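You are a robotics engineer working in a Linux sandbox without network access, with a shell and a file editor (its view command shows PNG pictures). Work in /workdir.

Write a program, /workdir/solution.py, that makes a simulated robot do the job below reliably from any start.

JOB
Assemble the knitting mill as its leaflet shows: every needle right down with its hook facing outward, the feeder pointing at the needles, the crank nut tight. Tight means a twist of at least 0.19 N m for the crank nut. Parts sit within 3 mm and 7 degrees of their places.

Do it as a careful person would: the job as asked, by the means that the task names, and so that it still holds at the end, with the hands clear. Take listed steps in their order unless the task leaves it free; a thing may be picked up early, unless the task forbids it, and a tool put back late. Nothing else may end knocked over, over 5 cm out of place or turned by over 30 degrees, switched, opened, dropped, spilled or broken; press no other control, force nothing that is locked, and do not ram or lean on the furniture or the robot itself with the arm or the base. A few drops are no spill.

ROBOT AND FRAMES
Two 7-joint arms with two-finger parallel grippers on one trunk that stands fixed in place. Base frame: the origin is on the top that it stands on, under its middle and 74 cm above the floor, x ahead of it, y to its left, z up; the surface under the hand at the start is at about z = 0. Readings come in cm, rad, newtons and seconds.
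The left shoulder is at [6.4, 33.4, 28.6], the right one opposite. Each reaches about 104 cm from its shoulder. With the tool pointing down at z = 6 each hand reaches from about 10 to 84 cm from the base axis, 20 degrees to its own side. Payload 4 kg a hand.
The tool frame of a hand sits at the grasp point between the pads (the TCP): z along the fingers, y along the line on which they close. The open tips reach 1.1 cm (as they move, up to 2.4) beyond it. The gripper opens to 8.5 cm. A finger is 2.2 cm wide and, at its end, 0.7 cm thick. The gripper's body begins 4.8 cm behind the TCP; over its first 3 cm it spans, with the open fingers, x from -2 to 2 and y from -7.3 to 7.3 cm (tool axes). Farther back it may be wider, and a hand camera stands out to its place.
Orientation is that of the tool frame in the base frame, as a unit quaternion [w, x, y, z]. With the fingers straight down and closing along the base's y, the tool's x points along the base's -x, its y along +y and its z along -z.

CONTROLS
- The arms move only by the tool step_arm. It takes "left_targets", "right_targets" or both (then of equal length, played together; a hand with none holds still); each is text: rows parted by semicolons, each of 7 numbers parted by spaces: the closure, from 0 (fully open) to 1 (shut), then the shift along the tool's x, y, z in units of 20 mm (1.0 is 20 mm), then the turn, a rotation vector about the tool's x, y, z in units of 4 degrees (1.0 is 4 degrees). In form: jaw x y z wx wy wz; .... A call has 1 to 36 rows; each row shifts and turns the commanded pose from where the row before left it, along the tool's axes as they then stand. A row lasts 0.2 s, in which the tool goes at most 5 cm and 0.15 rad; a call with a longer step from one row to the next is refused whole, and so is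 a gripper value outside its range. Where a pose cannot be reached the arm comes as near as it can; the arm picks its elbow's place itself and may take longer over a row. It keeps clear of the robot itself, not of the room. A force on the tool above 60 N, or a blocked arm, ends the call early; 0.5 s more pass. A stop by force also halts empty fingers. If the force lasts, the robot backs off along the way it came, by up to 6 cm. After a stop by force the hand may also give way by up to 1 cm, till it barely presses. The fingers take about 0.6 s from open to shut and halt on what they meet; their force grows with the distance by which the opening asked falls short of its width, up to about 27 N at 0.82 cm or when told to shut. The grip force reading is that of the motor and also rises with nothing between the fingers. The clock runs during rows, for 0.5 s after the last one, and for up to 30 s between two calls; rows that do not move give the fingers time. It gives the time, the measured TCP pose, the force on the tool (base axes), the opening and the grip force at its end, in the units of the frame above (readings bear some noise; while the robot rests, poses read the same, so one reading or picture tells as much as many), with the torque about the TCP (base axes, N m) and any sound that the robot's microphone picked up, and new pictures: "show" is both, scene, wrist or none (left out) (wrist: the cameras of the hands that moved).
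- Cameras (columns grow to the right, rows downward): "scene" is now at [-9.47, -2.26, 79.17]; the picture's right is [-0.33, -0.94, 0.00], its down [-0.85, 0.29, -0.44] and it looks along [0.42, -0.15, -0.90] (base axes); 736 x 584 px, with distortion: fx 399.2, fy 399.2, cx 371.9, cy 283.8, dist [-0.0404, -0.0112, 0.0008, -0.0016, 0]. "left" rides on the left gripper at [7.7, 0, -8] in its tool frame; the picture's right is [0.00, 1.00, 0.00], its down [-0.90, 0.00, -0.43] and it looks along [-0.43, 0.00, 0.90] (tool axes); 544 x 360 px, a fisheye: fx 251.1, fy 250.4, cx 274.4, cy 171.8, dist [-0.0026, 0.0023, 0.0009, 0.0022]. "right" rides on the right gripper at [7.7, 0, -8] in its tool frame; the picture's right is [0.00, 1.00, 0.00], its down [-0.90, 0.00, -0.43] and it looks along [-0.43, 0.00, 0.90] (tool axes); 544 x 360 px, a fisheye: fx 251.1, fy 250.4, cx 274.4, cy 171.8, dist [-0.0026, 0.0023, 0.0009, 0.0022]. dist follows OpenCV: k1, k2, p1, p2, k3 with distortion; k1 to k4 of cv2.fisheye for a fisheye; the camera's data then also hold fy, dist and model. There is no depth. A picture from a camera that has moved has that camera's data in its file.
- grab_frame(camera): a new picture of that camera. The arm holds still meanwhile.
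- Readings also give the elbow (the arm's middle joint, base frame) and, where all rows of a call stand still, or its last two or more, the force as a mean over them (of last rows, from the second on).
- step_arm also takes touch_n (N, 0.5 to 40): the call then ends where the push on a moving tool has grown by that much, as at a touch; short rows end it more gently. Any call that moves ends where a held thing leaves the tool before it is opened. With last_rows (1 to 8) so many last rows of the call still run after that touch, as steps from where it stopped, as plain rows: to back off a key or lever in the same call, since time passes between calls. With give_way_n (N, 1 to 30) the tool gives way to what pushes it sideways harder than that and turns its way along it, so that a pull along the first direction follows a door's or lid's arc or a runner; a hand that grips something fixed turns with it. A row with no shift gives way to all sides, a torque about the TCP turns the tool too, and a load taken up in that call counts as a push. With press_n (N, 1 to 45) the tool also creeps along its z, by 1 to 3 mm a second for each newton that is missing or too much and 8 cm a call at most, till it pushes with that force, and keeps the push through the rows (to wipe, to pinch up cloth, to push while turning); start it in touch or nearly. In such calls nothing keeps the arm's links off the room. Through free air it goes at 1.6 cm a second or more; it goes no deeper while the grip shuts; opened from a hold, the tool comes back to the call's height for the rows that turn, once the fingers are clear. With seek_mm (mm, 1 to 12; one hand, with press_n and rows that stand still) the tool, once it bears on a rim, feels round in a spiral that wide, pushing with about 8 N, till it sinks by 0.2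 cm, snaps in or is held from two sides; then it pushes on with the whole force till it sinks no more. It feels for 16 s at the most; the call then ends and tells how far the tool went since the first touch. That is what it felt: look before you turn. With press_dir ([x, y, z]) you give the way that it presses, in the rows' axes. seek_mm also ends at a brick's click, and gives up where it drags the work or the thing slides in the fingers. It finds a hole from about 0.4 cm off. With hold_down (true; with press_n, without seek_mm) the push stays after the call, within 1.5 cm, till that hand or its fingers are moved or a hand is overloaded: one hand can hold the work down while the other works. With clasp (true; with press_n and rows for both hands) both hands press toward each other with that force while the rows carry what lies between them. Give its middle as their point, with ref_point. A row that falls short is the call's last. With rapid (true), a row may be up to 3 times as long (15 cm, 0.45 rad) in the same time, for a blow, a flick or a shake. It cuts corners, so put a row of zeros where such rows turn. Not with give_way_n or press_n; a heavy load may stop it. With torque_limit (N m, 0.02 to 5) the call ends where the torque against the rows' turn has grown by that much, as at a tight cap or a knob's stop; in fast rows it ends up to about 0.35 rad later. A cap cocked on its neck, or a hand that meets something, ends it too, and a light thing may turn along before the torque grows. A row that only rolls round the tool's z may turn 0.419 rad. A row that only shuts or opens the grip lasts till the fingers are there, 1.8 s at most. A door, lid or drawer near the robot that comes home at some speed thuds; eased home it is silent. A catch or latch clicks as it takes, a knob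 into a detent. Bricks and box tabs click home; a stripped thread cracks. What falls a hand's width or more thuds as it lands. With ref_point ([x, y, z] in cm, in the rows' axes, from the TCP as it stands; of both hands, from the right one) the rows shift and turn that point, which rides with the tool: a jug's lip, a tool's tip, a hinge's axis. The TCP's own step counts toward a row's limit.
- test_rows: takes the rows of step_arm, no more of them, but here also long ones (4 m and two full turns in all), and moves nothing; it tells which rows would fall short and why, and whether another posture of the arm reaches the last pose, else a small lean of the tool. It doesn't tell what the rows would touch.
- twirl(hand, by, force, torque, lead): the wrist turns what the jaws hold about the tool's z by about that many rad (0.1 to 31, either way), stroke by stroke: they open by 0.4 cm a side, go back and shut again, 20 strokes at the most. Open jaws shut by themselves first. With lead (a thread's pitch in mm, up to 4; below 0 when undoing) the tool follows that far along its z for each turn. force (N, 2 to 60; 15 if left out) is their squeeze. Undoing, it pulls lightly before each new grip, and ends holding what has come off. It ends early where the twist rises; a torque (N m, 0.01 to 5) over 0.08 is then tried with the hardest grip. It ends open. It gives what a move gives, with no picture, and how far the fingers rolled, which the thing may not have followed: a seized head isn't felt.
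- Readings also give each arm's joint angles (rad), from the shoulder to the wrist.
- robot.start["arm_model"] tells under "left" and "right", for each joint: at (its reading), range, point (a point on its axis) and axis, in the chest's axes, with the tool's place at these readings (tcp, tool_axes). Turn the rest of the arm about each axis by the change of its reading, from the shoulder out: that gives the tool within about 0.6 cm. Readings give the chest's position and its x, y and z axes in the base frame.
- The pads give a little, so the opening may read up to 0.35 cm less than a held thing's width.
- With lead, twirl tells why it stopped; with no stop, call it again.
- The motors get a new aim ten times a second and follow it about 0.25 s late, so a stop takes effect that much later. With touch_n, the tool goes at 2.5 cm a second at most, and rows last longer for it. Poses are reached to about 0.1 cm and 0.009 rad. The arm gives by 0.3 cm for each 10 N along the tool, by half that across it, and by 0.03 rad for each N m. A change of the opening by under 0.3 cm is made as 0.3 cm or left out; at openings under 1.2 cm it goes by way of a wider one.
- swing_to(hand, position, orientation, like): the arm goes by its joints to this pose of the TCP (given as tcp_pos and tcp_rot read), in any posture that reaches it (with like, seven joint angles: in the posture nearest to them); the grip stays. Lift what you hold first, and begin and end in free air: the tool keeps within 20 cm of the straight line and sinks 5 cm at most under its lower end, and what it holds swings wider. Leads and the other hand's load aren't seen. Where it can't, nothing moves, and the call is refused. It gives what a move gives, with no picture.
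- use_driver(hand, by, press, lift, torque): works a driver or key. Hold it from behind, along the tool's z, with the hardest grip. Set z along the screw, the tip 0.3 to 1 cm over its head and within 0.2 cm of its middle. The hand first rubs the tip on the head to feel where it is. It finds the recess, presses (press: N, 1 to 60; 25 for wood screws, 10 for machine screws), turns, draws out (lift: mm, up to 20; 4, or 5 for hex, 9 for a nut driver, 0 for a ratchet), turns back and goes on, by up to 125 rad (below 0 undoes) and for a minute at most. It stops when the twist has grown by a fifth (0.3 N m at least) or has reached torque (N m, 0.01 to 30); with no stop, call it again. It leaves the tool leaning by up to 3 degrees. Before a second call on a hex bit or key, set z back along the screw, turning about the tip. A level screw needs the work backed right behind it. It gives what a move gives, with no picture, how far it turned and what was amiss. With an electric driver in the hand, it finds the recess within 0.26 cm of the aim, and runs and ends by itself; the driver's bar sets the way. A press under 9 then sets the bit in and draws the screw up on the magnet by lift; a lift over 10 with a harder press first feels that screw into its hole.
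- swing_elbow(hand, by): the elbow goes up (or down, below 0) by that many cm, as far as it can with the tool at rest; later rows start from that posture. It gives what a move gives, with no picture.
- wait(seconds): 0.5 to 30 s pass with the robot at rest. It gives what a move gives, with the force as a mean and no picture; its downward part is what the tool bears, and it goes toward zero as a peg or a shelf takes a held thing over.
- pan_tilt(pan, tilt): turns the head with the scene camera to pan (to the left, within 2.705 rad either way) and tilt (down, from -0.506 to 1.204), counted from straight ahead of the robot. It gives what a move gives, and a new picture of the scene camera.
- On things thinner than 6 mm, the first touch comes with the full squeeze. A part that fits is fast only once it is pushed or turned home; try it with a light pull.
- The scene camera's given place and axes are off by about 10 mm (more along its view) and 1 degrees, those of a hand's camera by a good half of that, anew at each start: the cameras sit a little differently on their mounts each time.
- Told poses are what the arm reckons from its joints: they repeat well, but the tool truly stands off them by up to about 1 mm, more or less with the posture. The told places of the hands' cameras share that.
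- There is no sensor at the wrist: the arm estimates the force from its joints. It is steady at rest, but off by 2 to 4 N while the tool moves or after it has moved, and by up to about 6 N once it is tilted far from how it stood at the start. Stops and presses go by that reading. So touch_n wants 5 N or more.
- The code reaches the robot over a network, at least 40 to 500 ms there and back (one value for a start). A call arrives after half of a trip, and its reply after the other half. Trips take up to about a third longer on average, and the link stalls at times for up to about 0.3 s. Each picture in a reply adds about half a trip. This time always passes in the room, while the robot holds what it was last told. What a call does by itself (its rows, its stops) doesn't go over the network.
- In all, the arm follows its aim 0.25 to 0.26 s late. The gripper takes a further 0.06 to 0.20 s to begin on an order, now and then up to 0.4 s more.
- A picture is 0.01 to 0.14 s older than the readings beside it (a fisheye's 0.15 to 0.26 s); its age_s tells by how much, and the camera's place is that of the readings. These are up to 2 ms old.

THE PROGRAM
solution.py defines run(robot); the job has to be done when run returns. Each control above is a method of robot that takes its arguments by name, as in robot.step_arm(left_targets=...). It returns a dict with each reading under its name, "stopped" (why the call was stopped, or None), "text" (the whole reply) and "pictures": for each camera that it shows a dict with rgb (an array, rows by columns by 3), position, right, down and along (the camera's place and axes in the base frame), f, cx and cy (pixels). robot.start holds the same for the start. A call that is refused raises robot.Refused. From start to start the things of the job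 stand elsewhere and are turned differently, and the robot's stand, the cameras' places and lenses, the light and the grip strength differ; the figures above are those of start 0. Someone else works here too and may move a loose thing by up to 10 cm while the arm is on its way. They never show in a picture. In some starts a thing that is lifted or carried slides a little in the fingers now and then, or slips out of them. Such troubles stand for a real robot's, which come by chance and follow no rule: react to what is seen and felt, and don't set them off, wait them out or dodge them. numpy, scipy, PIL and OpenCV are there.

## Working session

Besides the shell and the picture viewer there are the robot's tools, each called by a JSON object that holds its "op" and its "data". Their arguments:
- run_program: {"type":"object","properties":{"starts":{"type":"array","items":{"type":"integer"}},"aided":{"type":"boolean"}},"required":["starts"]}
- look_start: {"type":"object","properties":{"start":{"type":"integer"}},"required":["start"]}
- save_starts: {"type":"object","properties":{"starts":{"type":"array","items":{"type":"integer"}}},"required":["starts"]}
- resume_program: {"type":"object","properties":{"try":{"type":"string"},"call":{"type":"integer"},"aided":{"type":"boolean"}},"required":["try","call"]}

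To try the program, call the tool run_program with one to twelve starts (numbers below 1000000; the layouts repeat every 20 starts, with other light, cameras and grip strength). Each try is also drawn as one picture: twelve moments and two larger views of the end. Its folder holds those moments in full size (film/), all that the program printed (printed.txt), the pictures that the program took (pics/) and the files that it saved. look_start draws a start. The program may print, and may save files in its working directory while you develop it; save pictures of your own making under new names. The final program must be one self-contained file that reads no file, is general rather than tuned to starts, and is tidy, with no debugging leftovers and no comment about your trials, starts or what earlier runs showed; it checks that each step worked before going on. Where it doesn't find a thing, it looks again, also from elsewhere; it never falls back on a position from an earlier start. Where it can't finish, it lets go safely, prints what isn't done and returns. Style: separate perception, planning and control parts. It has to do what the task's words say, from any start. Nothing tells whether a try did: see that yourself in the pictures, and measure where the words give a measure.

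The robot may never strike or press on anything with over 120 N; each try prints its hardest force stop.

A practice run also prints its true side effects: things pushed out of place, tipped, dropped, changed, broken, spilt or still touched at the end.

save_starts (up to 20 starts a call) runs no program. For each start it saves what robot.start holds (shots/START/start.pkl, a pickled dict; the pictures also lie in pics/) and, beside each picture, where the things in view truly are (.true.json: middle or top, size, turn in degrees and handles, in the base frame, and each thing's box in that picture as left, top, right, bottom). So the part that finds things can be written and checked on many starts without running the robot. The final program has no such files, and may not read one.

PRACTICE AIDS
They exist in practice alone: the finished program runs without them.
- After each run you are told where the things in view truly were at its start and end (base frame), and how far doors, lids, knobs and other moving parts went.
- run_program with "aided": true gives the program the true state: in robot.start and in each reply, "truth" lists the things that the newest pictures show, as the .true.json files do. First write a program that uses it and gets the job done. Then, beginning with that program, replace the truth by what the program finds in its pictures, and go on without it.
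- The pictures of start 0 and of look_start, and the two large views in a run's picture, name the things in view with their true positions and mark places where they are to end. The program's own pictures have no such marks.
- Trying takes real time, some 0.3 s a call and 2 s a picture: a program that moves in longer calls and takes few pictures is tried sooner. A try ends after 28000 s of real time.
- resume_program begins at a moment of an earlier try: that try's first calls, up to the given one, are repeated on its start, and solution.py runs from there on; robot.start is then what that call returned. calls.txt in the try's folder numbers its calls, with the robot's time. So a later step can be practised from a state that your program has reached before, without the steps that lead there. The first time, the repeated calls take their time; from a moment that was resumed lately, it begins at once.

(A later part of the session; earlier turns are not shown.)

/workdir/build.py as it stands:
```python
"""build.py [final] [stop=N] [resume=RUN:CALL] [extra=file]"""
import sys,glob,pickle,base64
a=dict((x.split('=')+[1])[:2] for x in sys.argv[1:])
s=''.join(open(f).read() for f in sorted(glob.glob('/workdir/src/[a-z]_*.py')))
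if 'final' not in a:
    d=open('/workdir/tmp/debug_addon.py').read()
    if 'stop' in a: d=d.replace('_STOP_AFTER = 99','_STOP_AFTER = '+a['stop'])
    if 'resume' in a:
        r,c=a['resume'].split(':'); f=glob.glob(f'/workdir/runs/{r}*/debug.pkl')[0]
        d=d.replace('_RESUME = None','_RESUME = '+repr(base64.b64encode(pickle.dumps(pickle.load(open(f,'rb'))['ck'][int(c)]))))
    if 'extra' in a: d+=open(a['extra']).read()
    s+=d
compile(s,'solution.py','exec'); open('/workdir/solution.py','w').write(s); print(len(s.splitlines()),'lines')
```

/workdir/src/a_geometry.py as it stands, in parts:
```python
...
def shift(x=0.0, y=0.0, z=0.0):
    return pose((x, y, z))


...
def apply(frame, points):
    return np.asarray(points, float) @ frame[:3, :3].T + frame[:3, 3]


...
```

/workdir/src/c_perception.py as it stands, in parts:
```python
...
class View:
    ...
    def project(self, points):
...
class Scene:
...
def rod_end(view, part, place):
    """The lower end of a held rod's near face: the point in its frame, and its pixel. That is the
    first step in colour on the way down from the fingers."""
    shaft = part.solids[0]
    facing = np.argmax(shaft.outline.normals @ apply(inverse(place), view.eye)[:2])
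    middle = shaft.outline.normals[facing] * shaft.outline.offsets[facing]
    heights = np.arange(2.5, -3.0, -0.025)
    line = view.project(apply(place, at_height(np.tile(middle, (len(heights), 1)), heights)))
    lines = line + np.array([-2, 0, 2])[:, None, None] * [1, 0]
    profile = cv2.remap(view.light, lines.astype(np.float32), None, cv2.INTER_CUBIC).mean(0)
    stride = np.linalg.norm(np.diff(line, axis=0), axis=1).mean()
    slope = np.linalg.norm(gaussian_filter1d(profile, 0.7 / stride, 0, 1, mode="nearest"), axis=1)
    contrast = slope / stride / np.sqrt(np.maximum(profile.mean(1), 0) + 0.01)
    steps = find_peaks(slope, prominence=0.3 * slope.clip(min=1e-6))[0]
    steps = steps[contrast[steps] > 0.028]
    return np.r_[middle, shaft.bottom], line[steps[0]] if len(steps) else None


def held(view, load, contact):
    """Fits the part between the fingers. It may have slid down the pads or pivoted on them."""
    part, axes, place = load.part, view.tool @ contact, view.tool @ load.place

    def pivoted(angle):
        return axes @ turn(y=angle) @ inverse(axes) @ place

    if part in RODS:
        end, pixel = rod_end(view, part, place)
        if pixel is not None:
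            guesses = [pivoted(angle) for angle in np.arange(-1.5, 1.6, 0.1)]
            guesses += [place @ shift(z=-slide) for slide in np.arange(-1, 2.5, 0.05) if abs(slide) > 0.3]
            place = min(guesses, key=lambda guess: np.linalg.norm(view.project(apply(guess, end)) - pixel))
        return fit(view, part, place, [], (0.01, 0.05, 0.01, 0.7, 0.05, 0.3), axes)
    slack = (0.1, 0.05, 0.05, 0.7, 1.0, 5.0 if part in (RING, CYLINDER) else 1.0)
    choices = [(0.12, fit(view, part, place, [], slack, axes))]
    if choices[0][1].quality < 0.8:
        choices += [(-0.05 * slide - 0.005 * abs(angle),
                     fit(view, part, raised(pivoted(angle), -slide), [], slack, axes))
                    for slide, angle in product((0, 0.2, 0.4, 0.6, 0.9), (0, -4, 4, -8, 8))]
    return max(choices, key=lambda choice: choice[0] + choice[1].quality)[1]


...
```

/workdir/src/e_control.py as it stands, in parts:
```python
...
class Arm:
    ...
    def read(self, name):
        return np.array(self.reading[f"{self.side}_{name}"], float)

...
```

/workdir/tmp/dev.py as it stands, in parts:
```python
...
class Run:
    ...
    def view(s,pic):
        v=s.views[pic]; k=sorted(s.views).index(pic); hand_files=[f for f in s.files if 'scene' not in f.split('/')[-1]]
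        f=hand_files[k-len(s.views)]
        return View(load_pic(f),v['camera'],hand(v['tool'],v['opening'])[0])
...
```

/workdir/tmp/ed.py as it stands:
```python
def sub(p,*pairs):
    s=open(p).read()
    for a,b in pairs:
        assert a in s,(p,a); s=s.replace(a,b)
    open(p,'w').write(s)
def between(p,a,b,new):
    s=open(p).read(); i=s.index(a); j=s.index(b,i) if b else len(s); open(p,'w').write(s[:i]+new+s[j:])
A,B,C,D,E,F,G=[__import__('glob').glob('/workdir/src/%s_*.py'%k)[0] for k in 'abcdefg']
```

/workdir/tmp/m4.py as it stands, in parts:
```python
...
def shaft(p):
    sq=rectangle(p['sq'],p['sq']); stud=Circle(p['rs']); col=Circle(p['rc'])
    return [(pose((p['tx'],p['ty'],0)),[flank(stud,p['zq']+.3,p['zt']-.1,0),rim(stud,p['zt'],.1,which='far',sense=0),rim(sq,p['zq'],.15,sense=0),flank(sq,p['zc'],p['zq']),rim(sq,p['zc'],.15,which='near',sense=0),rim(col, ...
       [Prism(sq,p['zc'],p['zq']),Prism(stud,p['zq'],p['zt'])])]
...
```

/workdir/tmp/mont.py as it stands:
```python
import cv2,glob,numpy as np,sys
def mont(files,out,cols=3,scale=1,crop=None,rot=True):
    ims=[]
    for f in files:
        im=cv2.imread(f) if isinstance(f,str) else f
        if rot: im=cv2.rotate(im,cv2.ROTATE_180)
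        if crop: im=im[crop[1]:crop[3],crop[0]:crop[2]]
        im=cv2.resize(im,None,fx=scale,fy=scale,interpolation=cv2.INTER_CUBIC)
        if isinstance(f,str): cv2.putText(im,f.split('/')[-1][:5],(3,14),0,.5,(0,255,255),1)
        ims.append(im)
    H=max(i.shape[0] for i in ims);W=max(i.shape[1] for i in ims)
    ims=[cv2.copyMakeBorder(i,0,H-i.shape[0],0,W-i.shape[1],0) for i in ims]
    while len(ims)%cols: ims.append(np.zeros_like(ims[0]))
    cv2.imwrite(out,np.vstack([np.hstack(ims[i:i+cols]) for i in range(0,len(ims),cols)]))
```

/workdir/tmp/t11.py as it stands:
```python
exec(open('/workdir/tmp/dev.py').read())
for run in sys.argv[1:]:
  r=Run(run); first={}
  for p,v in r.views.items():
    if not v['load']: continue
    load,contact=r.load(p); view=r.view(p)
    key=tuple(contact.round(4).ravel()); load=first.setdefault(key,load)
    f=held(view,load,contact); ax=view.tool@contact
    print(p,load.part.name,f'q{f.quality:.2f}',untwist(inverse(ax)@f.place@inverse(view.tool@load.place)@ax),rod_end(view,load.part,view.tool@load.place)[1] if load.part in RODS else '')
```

View /workdir/tmp/v019.png

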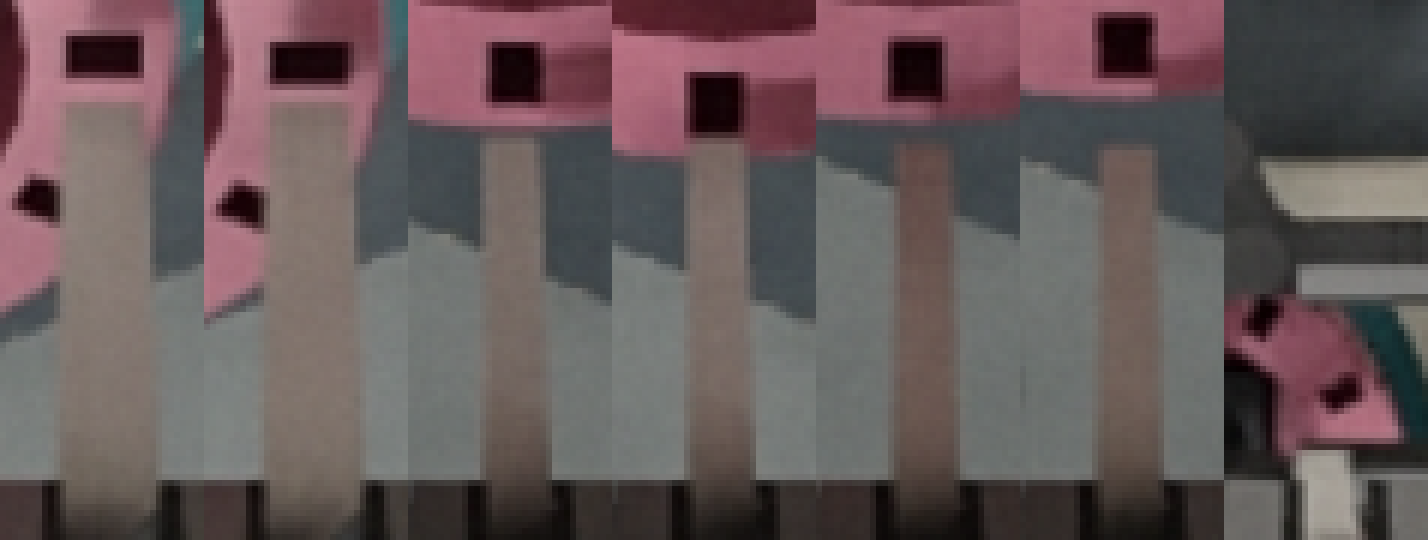

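```bash
cd /workdir && python - <<'E'
exec(open('tmp/ed.py').read())
sub(C,('''    steps = find_peaks(slope, prominence=0.3 * slope.clip(min=1e-6))[0]
    steps = steps[contrast[steps] > 0.028]
    return np.r_[middle, shaft.bottom], line[steps[0]] if len(steps) else None
''','''    steps = [index for index in find_peaks(slope)[0] if contrast[index] > 0.05]
    return np.r_[middle, shaft.bottom], line[steps[0], 1] if steps and stride > 0.03 else None
'''),('the point in its frame, and its pixel.','the point in its frame, and its row.'),
('''        end, pixel = rod_end(view, part, place)
        if pixel is not None:
            guesses = [pivoted(angle) for angle in np.arange(-1.5, 1.6, 0.1)]
            guesses += [place @ shift(z=-slide) for slide in np.arange(-1, 2.5, 0.05) if abs(slide) > 0.3]
            place = min(guesses, key=lambda guess: np.linalg.norm(view.project(apply(guess, end)) - pixel))
''','''        end, row = rod_end(view, part, place)
        if row is not None:
            choices = [(0, pivoted(angle)) for angle in np.arange(-1.5, 1.6, 0.1)]
            choices += [(0.7, place @ shift(z=-slide)) for slide in np.arange(-1.5, 2.5, 0.05)]
            place = min(choices, key=lambda choice: choice[0]
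                        + abs(view.project(apply(choice[1], end))[1] - row))[1]
'''))
E
python tmp/t11.py 012 013 | tail -7; python build.py
```

```text
22 needle q0.73 [-0.    0.01 -0.   -0.18  0.5   0.01] 141.34783442450023
23 needle q0.80 [ 0.    0.01  0.   -0.42  0.3   0.03] 141.5787398802487
26 needle q0.91 [-0.14  0.01 -0.38 -0.03  0.   -0.01] 147.90514889520256
27 needle q0.92 [-0.12  0.   -0.33 -0.2   0.    0.01] 147.6542618566059
28 needle q0.92 [-0.15  0.01 -0.42 -0.41 -0.    0.03] 148.66140649119288
29 needle q1.00 [-0.17  0.02 -0.47 -0.4  -0.    0.03] 149.1685916229306
33 needle q0.90 [-0.   -0.    0.    0.07 -1.5   0.  ] 199.73991704602096
1534 lines
```

{"op": "run_program", "data": {"starts": [0]}}

```text
start 0: the program ran to its end; ended at 6 s after 1 calls; force stops 0; side effects: none; picture: runs/014_start0/film.png
truly, at the start (base frame, cm): cam ring middle [42.1, 17.2, 2.4], turned 105.0 degrees; needle cylinder middle [15.6, 12.1, 3.7], turned 112.0 degrees; mill needle middle [21.5, -34.9, 5.0], turned -90.0 degrees; mill needle middle [21.5, -39.9, 5.0], turned -90.0 degrees; mill needle middle [21.5, -44.9, 5.0], turned -90.0 degrees; mill needle middle [26.0, -34.9, 5.0], turned -90.0 degrees; mill needle middle [26.0, -39.9, 5.0], turned -90.0 degrees; mill needle middle [26.0, -44.9, 5.0], turned -90.0 degrees; mill needle middle [30.5, -34.9, 5.0], turned -90.0 degrees; mill needle middle [30.5, -39.9, 5.0], turned -90.0 degrees; mill needle middle [30.5, -44.9, 5.0], turned -90.0 degrees; mill needle middle [35.0, -34.9, 5.0], turned -90.0 degrees; mill needle middle [35.0, -39.9, 5.0], turned -90.0 degrees; mill needle middle [35.0, -44.9, 5.0], turned -90.0 degrees; feeder mast middle [46.0, -8.4, 6.0], turned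 -90.0 degrees; yarn feeder middle [43.9, -19.3, 1.7], turned -153.0 degrees
truly, at the end (base frame, cm): cam ring middle [42.1, 17.2, 2.4], turned 105.0 degrees; needle cylinder middle [15.6, 12.1, 3.7], turned 112.0 degrees; mill needle middle [21.5, -34.9, 5.0], turned -90.0 degrees; mill needle middle [21.5, -39.9, 5.0], turned -90.0 degrees; mill needle middle [21.5, -44.9, 5.0], turned -90.0 degrees; mill needle middle [26.0, -34.9, 5.0], turned -90.0 degrees; mill needle middle [26.0, -39.9, 5.0], turned -90.0 degrees; mill needle middle [26.0, -44.9, 5.0], turned -90.0 degrees; mill needle middle [30.5, -34.9, 5.0], turned -90.0 degrees; mill needle middle [30.5, -39.9, 5.0], turned -90.0 degrees; mill needle middle [30.5, -44.9, 5.0], turned -90.0 degrees; mill needle middle [35.0, -34.9, 5.0], turned -90.0 degrees; mill needle middle [35.0, -39.9, 5.0], turned -90.0 degrees; mill needle middle [35.0, -44.9, 5.0], turned -90.0 degrees; feeder mast middle [46.0, -8.4, 6.0], turned -90.0 degrees; yarn feeder middle [43.9, -19.3, 1.7], turned -153.0 degrees
e "solution.py", line 1159, in park
    self.travel(arm, self.berth(arm))
    ~~~~~~~~~~~^^^^^^^^^^^^^^^^^^^^^^
  File "solution.py", line 1150, in travel
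    arm.swing(end, joints)
    ~~~~~~~~~^^^^^^^^^^^^^
  File "solution.py", line 1089, in swing
    raise Setback(f"the {self.side} arm did not finish a swing: {stopped}")
<run_path>.Setback: the left arm did not finish a swing: stopped (left hand): the arm was blocked (forearm on something outside); the commanded pose is now the measured one

   1    5.5 END wall 6s cpu 4s fitted 0 setbacks 1
```

```bash
cd /workdir && ./lg 014 19 999 | tail -60
```

```text
(no output)
```

```bash
cd /workdir && ./lg 014 0 999 all; ls runs/014*/film; python - <<'E'
exec(open('tmp/dev.py').read())
fs=sorted(glob.glob('runs/014*/film/*.png')); print(cv2.imread(fs[-1]).shape); mont([fs[0],fs[-1]],'tmp/v020.png',2,1,rot=False)
E
```

```text
0 find p0 base q0.86 n268 (31.47 -10.07 5.52 y0.0 t0.0)  3.0s
0 find p0 base q0.36 n176 (14.94 -44.49 4.30 y-15.7 t0.0)  3.0s
0 find p0 base q0.34 n173 (16.29 54.80 4.18 y85.0 t0.0)  3.0s
1 . swing l  [47.23 -.30 36.77] F[3 -3 1] op8.51 stopped (left hand): the arm was blocked (forearm on something outside 
1 SETBACK the left arm did not finish a swing: stopped (left hand): the arm was blocked (forearm on something outside); the commanded pose is now the 
1 Traceback (most recent call last):
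1 END wall 6s cpu 4s
00_0s.png
01_0s.png
02_0s.png
03_5s.png
04_5s.png
05_5s.png
06_5s.png
07_5s.png
08_5s.png
09_6s.png
10_6s.png
11_6s.png
(400, 640, 3)
```

View /workdir/runs/014_start0/film.png

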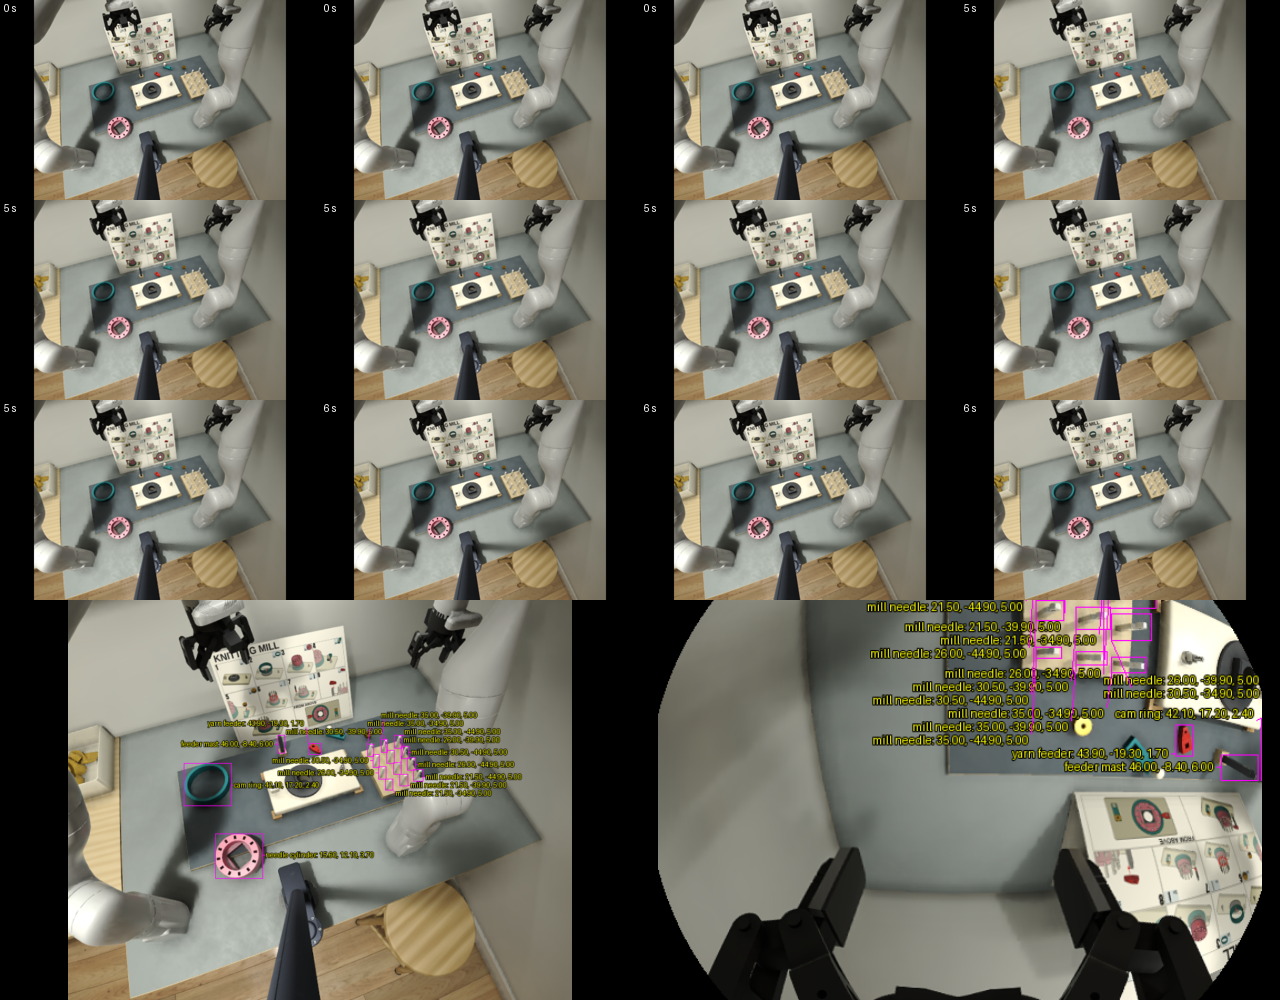

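```bash
cd /workdir && ls && wc -l src/*.py
```

```text
build.py
lg
pics
runs
shots
solution.py
src
start0
tmp
  230 src/a_geometry.py
  173 src/b_kit.py
  378 src/c_perception.py
  197 src/d_planning.py
  143 src/e_control.py
   50 src/f_cell.py
  251 src/g_task.py
 1422 total
```

```bash
cd /workdir && cat src/a_geometry.py src/b_kit.py
```

```text
"""Assembles the knitting mill in the leaflet's order: cam ring, needle cylinder, crank, crank
nut, twelve needles, feeder mast, yarn feeder.

Parts are found by their colour and then measured by fitting their edges in the hand cameras'
pictures. A held part and its seat are measured in one picture, so that the arm's own errors drop
out; the last centimetres go by touch. Each step is checked before the next one begins.
"""
from collections import namedtuple
from functools import cached_property, lru_cache
from itertools import product

import cv2
import numpy as np
from scipy.ndimage import gaussian_filter1d
from scipy.optimize import least_squares
from scipy.signal import find_peaks
from scipy.spatial.transform import Rotation

# ======================================================================================
# Geometry. Lengths are in cm, angles in degrees, poses are 4 x 4 matrices.
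# ======================================================================================

UP = np.array([0.0, 0.0, 1.0])


def pose(position=(0, 0, 0), yaw=0.0):
    c, s = np.cos(np.radians(yaw)), np.sin(np.radians(yaw))
    x, y, z = position
    return np.array([[c, -s, 0, x], [s, c, 0, y], [0, 0, 1, z], [0, 0, 0, 1.0]])


def shift(x=0.0, y=0.0, z=0.0):
    return pose((x, y, z))


def raised(frame, by):
    return shift(z=by) @ frame


def twist(step):
    """The pose given by a shift (three numbers) and a rotation vector (three more)."""
    result = np.eye(4)
    result[:3, :3] = cv2.Rodrigues(np.radians(np.asarray(step[3:6], float)))[0]
    result[:3, 3] = step[:3]
    return result


def turn(x=0.0, y=0.0, z=0.0):
    return twist([0, 0, 0, x, y, z])


def untwist(frame):
    return np.r_[frame[:3, 3], np.degrees(Rotation.from_matrix(frame[:3, :3]).as_rotvec())]


def inverse(frame):
    result = np.eye(4)
    result[:3, :3] = frame[:3, :3].T
    result[:3, 3] = -frame[:3, :3].T @ frame[:3, 3]
    return result


def apply(frame, points):
    return np.asarray(points, float) @ frame[:3, :3].T + frame[:3, 3]


def from_axes(axes, position):
    """The pose with these three, not quite square, axes."""
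    left, _, right = np.linalg.svd(np.array(axes, float).T)
    result = pose(position)
    result[:3, :3] = left @ right
    return result


def yaw_of(frame):
    return np.degrees(np.arctan2(frame[1, 0] - frame[0, 1], frame[0, 0] + frame[1, 1]))


def tilt_of(frame):
    return np.degrees(np.arccos(np.clip(frame[2, 2], -1, 1)))


def wrap(angle, period=360.0):
    return (angle + period / 2) % period - period / 2


def unit(vectors):
    vectors = np.asarray(vectors, float)
    return vectors / np.maximum(np.linalg.norm(vectors, axis=-1, keepdims=True), 1e-12)


def distance(a, b):
    return float(np.linalg.norm(a[:3, 3] - b[:3, 3]))


def angle_between(a, b):
    return float(np.linalg.norm(untwist(inverse(a) @ b)[3:]))


def at_height(xy, z):
    return np.c_[xy, np.broadcast_to(z, len(xy))]


class Circle:
    def __init__(self, radius, centre=(0, 0)):
        self.radius, self.centre = radius, np.array(centre, float)

    def depth(self, xy):
        """How far points lie inside the outline."""
        return self.radius - np.linalg.norm(xy - self.centre, axis=-1)

    def points_at(self, angles):
        normals = np.c_[np.cos(angles), np.sin(angles)]
        return self.centre + self.radius * normals, normals

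    def samples(self, spacing):
        """Points on the outline and their outward normals."""
        count = max(8, int(round(2 * np.pi * self.radius / spacing / 4)) * 4)
        return self.points_at((np.arange(count) + 0.5) * 2 * np.pi / count)

    def contour(self, spacing):
        return self.samples(spacing)[0]

    def flanks(self, eye):
        """Where the outline's wall ends as seen from an eye."""
        away = eye[:2] - self.centre
        span = np.arccos(min(1.0, self.radius / max(np.linalg.norm(away), 1e-6)))
        return self.points_at(np.arctan2(away[1], away[0]) + np.array([-span, span]))[0]


class Polygon:
    """A convex outline, counterclockwise."""

    def __init__(self, corners):
        self.corners = np.array(corners, float)
        self.sides = np.roll(self.corners, -1, 0) - self.corners
        self.lengths = np.linalg.norm(self.sides, axis=1)
        self.normals = unit(self.sides[:, ::-1] * [1, -1])
        self.offsets = (self.normals * self.corners).sum(1)
        self.centre = self.corners.mean(0)
        self.radius = np.linalg.norm(self.corners - self.centre, axis=1).max()

    def depth(self, xy):
        return (self.offsets - xy @ self.normals.T).min(-1)

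    def samples(self, spacing):
        counts = np.maximum(2, np.round(self.lengths / spacing)).astype(int)
        spare = np.minimum(0.33, 0.8 * spacing / self.lengths)
        along = np.concatenate([np.linspace(s, 1 - s, n) for s, n in zip(spare, counts)])
        side = np.repeat(np.arange(len(counts)), counts)
        return self.corners[side] + along[:, None] * self.sides[side], self.normals[side]

    def contour(self, spacing):
        return np.vstack([self.corners, self.samples(spacing)[0]])

    def flanks(self, eye):
        facing = self.normals @ eye[:2] > self.offsets
        return self.corners[facing != np.roll(facing, 1)]


def rectangle(length, width, centre=(0, 0), yaw=0.0):
    corners = np.array([[-1, -1], [1, -1], [1, 1], [-1, 1]]) * [length / 2, width / 2]
    return Polygon(corners @ pose(yaw=yaw)[:2, :2].T + centre)


def square(side, centre=(0, 0)):
    return rectangle(side, side, centre)


class Prism:
    """An outline drawn up from one height to another, with holes right through. A blunt one stands
    for a rounded shape that shows no edges."""

    def __init__(self, outline, bottom, top, holes=(), blunt=False):
        self.outline, self.bottom, self.top = outline, bottom, top
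        self.holes, self.blunt = holes, blunt

    def depth(self, points):
        """How far points lie inside; outside it is negative and no more than the true gap."""
        depth = np.minimum(points[..., 2] - self.bottom, self.top - points[..., 2])
        depth = np.minimum(depth, self.outline.depth(points[..., :2]))
        for hole in self.holes:
            depth = np.minimum(depth, -hole.depth(points[..., :2]))
        return depth

    def hides(self, points, eye, margin):
        """Whether the lines of sight from the points to the eye come within a margin of it."""
        sight = eye - points
        slope = np.where(np.abs(sight[:, 2]) < 1e-9, 1e-9, sight[:, 2])
        levels = np.array([[self.bottom - margin], [self.top + margin]])
        slab = np.sort((levels - points[:, 2]) / slope, axis=0)
        flat = np.maximum((sight[:, :2] ** 2).sum(1), 1e-9)
        offset = self.outline.centre - points[:, :2]
        nearest = (offset * sight[:, :2]).sum(1) / flat
        chord = nearest ** 2 - ((offset ** 2).sum(1) - (self.outline.radius + 0.3) ** 2) / flat
        half = np.sqrt(np.maximum(chord, 0))
        first = np.maximum(np.maximum(slab[0], nearest - half), 0)
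        last = np.minimum(np.minimum(slab[1], nearest + half), 1)
        crossing = first < last
        hidden = np.zeros(len(points), bool)
        if crossing.any():
            steps = np.linspace(first[crossing], last[crossing], 18)[1:-1, :, None]
            trail = points[crossing] + steps * sight[crossing]
            hidden[crossing] = (self.depth(trail) > -margin).any(0)
        return hidden

    def edges(self, eye, spacing):
        """Points on the rims and flanks that an eye can tell apart, and their directions."""
        height = self.top - self.bottom
        for outline, outward in [(self.outline, 1)] + [(hole, -1) for hole in self.holes]:
            xy, normals = outline.samples(spacing)
            along = at_height(normals[:, ::-1] * [-1, 1], 0)
            for z, upward in ((self.top, 1), (self.bottom, -1)):
                points = at_height(xy, z)
                wall = outward * height * (unit(eye - points)[:, :2] * normals).sum(1) / spacing
                distinct = (wall > 0.7) | ((wall < 0.1) & (upward * (eye[2] - z) > 0))
                yield points[distinct], along[distinct]
        for xy in self.outline.flanks(eye):
            sight = unit(eye - [*xy, self.bottom + height / 2])
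            count = int(height * np.hypot(sight[0], sight[1]) / spacing)
            levels = np.linspace(self.bottom, self.top, count + 1)[1:-1]
            yield at_height(np.tile(xy, (len(levels), 1)), levels), np.tile(UP, (len(levels), 1))

    def surface(self, spacing):
        """Points on its walls."""
        xy = np.vstack([outline.contour(spacing) for outline in (self.outline, *self.holes)])
        levels = np.linspace(self.bottom, self.top, 2 + int((self.top - self.bottom) / spacing))
        return np.vstack([at_height(xy, z) for z in levels])


# ======================================================================================
# The kit. A part's frame lies on its underside, with z up as the part stands in the mill.
# ======================================================================================

Pinch = namedtuple("Pinch", "frame width bite effort")
Body = namedtuple("Body", "part place")
DOWN = turn(y=180)


def pinch(point, closing, width, bite, effort=0.0):
    """Where the pads take a part from above: the middle of their contact, the direction in which
    they close, the part's width there, how far the tips reach past, and how unwelcome it is."""
    return Pinch(pose(point, closing - 90) @ DOWN, width, bite, effort)


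def wall_pinches(radius, z, width, bite):
    return [pinch(apply(turn(z=angle), [radius, 0, z]), angle, width, bite)
            for angle in range(0, 360, 30)]


class Part:
    """A rigid shape. Marks are outlines seen on it, each with its height; period is the turn
    about z after which it looks the same."""

    def __init__(self, name, solids, marks=(), colour=None, period=360, pinches=(), grain=0.6):
        self.name, self.solids, self.marks = name, solids, marks
        self.colour, self.period, self.pinches = colour, period, pinches
        self.cloud = np.vstack([solid.surface(grain) for solid in solids])
        self.middle = (self.cloud.min(0) + self.cloud.max(0)) / 2
        self.radius = np.linalg.norm(self.cloud - self.middle, axis=1).max()

    @cached_property
    def bulk(self):
        """Points spread through its first solid."""
        wall = self.solids[0].surface(self.radius)
        ticks = np.linspace(wall.min(0), wall.max(0), 12)[1:-1].T
        points = np.array(list(product(*ticks)))
        return points[self.solids[0].depth(points) > 0.1]

    def depth(self, points):
        return np.max([solid.depth(points) for solid in self.solids], axis=0)

    def hides(self, points, eye, margin):
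        sight = unit(eye - points)
        near = np.linalg.norm(np.cross(self.middle - points, sight), axis=1) < self.radius + 0.3
        hidden = np.zeros(len(points), bool)
        if near.any():
            hidden[near] = np.any([s.hides(points[near], eye, margin) for s in self.solids], axis=0)
        return hidden

    def edges(self, eye, spacing):
        found = [edge for solid in self.solids if not solid.blunt
                 for edge in solid.edges(eye, spacing)]
        for outline, z in self.marks:
            xy, normals = outline.samples(spacing)
            found.append((at_height(xy, z), at_height(normals[:, ::-1] * [-1, 1], 0)))
        return [np.vstack(column) for column in zip(*found)]


def gap(first, second, enough=4.0):
    """The room between two bodies, negative where they overlap."""
    middles = [apply(place, part.middle) for part, place in (first, second)]
    if np.linalg.norm(middles[0] - middles[1]) > first.part.radius + second.part.radius + enough:
        return enough
    for (part, place), (other, where) in ((first, second), (second, first)):
        points = apply(inverse(where) @ place, part.cloud)
        points = points[((points - other.middle) ** 2).sum(1) < (other.radius + enough) ** 2]
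        if len(points):
            enough = min(enough, -other.depth(points).max())
    return enough


def room(bodies, obstacles):
    return min((gap(body, obstacle) for body, obstacle in product(bodies, obstacles)), default=4.0)


BOARD_TOP = 1.1
BASE_HEIGHT = 3.2
SLOT_ANGLES = range(0, 360, 30)
SLOTS = [turn(z=angle) @ shift(4.81, 0, 2.1) for angle in SLOT_ANGLES]
RACK_HOLES = [pose((x, y, 0), -90) for x in (-6.75, -2.25, 2.25, 6.75) for y in (-5, 0, 5)]

# The base's frame lies on its top, in the middle of the disc, with the mast's socket toward +y.
SOCKET, SHAFT = (0, 9.19), (0, -12.78)
BASE = Part("base", [Prism(rectangle(14, 26.4, (0, -2.39)), -BASE_HEIGHT, 0, blunt=True),
                     Prism(rectangle(14.85, 27.03, (0, -2.39)), -2.0, -0.32),
                     Prism(Circle(5.78), 0.1, 0.42),
                     Prism(square(5.19), 0.42, 2.18),
                     Prism(square(4.4), 2.18, 2.44, blunt=True),
                     Prism(square(2.35, SOCKET), 0, 1.8, [square(1.31, SOCKET)]),
                     Prism(Circle(0.88, SHAFT), 0, 0.84),
                     Prism(square(1.0, SHAFT), 0.84, 1.85),
                     Prism(Circle(0.3, SHAFT), 1.85, 3.35)],
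            marks=[(Circle(1.99), 2.44)], colour="cream", grain=0.8)
RING = Part("cam ring", [Prism(Circle(6.8), 0, 2.62, [Circle(5.86)])],
            colour="teal", period=0, pinches=wall_pinches(6.28, 1.8, 1.0, 0.85))
CYLINDER = Part("needle cylinder", [Prism(Circle(5.66), 0, 5.6, [Circle(3.89)]),
                                    Prism(Circle(4.7), 0, 2.0, [square(5.34)])],
                marks=[(rectangle(0.97, 0.67, slot[:2, 3], yaw_of(slot)), 5.6) for slot in SLOTS],
                colour="pink", period=90, pinches=wall_pinches(4.71, 4.4, 1.97, 1.2))
CRANK = Part("crank", [Prism(rectangle(6.39, 2.13, (2.04, 0)), 0, 1.2, [square(1.14)]),
                       Prism(Circle(0.77, (4.48, 0)), 1.5, 4.0)],
             colour="teal", pinches=[pinch((0.2, 0, 0.75), 90, 2.18, 0.45)])
NUT = Part("crank nut", [Prism(Circle(1.22), 0, 1.2, [Circle(0.34)])], colour="brass", period=0,
           pinches=[pinch((0, 0, 0.8), angle, 2.4, 0.42) for angle in range(0, 180, 30)])
NEEDLE = Part("needle", [Prism(rectangle(0.9, 0.6), 0.12, 7.7),
                         Prism(rectangle(0.66, 0.36), 0, 7.8, blunt=True)], grain=0.5,
              pinches=[pinch((0, 0, 6.3), 90, 0.6, 1.4), pinch((0, 0, 6.6), 0, 0.9, 1.2, 2.0)])
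MAST = Part("feeder mast", [Prism(square(1.21), 0.12, 8.5), Prism(square(0.81), 8.5, 9.6),
                            Prism(square(0.5), 0, 9.8, blunt=True)], period=90,
            pinches=[pinch((0, 0, 7.0), angle, 1.2, 1.5) for angle in (0, 90)])
FEEDER = Part("yarn feeder", [Prism(Polygon([(-1.07, -1.07), (1.05, -1.07), (3.16, -0.37),
                                             (3.16, 0.37), (1.05, 1.07), (-1.07, 1.07)]),
                                    0, 1.2, [square(0.92), Circle(0.24, (2.4, 0))])],
              colour="red", pinches=[pinch((0, 0, 0.75), 90, 2.18, 0.45)])
RACK = Part("needle rack", [Prism(rectangle(17.48, 13.97), 0, 1.95)], colour="wood", period=180,
            grain=1.0)
HOLDER = Part("mast holder", [Prism(square(2.38), 0, 1.8)])
MAST_IN_HOLDER = Part(HOLDER.name, HOLDER.solids + MAST.solids, colour="wood", period=90)
RODS = (NEEDLE, MAST)

# The base stands between stops on a board. The leaflet leans back behind the board, and the hands
# keep to the room above the board; all of this is given in the base's frame.
BOARD = Part("board", [Prism(rectangle(34.6, 80.6, (1.5, -3.2)), -4.3, -BASE_HEIGHT)], grain=4)
STOPS = Part("stops", [Prism(square(3.4, (x, y)), -BASE_HEIGHT, -2.0)
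                       for x in (-6.7, 6.7) for y in (-15.1, 10.3)], grain=1.0)
TABLE = Part("table", [Prism(rectangle(80, 120), -8, -4.3)], grain=10)
UNSEEN = Part("things not yet seen", [Prism(rectangle(46, 84, (-3, -3)), -4, 7)], grain=10)
LEAFLET = Part("leaflet", [Prism(rectangle(6, 52, (3, 0)), 0, 33)], grain=4)
LEAFLET_PLACE = shift(20.8, -6, -4.3) @ turn(y=23)
BOUNDS = Part("bounds", [Prism(rectangle(10, 130, (44, 0)), -5, 90),
                         Prism(rectangle(100, 10, (0, -64)), -5, 90)], grain=15)

# The robot's own columns, in its frame.
TRUNK = Part("trunk", [Prism(Circle(5.0, (6, side * 33)), 0, 20) for side in (1, -1)]
             + [Prism(Circle(7.0, (6, side * 33)), 20, 35) for side in (1, -1)]
             + [Prism(rectangle(22, 9, (-2, 0)), 0, 16), Prism(square(12, (-5, 0)), 16, 85)],
             grain=2)
# Wrist and camera, in the tool frame.
WRIST = Part("wrist", [Prism(Circle(4.7), -36, -9), Prism(rectangle(17, 5, (2, 0)), -12.5, -7.3)],
             grain=1.5)


def tip_reach(opening):
    """How far the fingertips reach beyond the TCP."""
    return np.sqrt(5.75 ** 2 - (opening / 2 - 0.57) ** 2) - 3.3


@lru_cache(maxsize=None)
def fingers(opening):
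    """The fingers and their links in the tool frame."""
    tip, inner = tip_reach(opening), opening / 2
    solids = [Prism(rectangle(4, 2 * min(inner + 4.6, 7.3)), -4.8, max(tip - 5.8, -4.7)),
              Prism(rectangle(4, 12.4 + 0.26 * opening), -10, -4.8)]
    steps = ((2.2, 0.7, 0.9, 0), (2.2, 1.2, 3.9, 0.9), (2.8, 3.1, 6.0, 3.9))
    for side, (width, thickness, back, front) in product((1, -1), steps):
        outline = rectangle(width, thickness, (0, side * (inner + thickness / 2)))
        solids.append(Prism(outline, tip - back, tip - front))
    return Part("fingers", solids, grain=0.8)


def hand(tool, opening):
    return [Body(fingers(round(opening, 1)), tool), Body(WRIST, tool)]


def link(start, end):
    """An arm's link between two joints."""
    along = unit(end - start)
    across = unit(np.cross(along, [1.0, 0.1, 0.0]))
    part = Part("link", [Prism(Circle(6.0), -5, np.linalg.norm(end - start) + 5)], grain=4)
    return Body(part, from_axes([across, np.cross(along, across), along], start))
```

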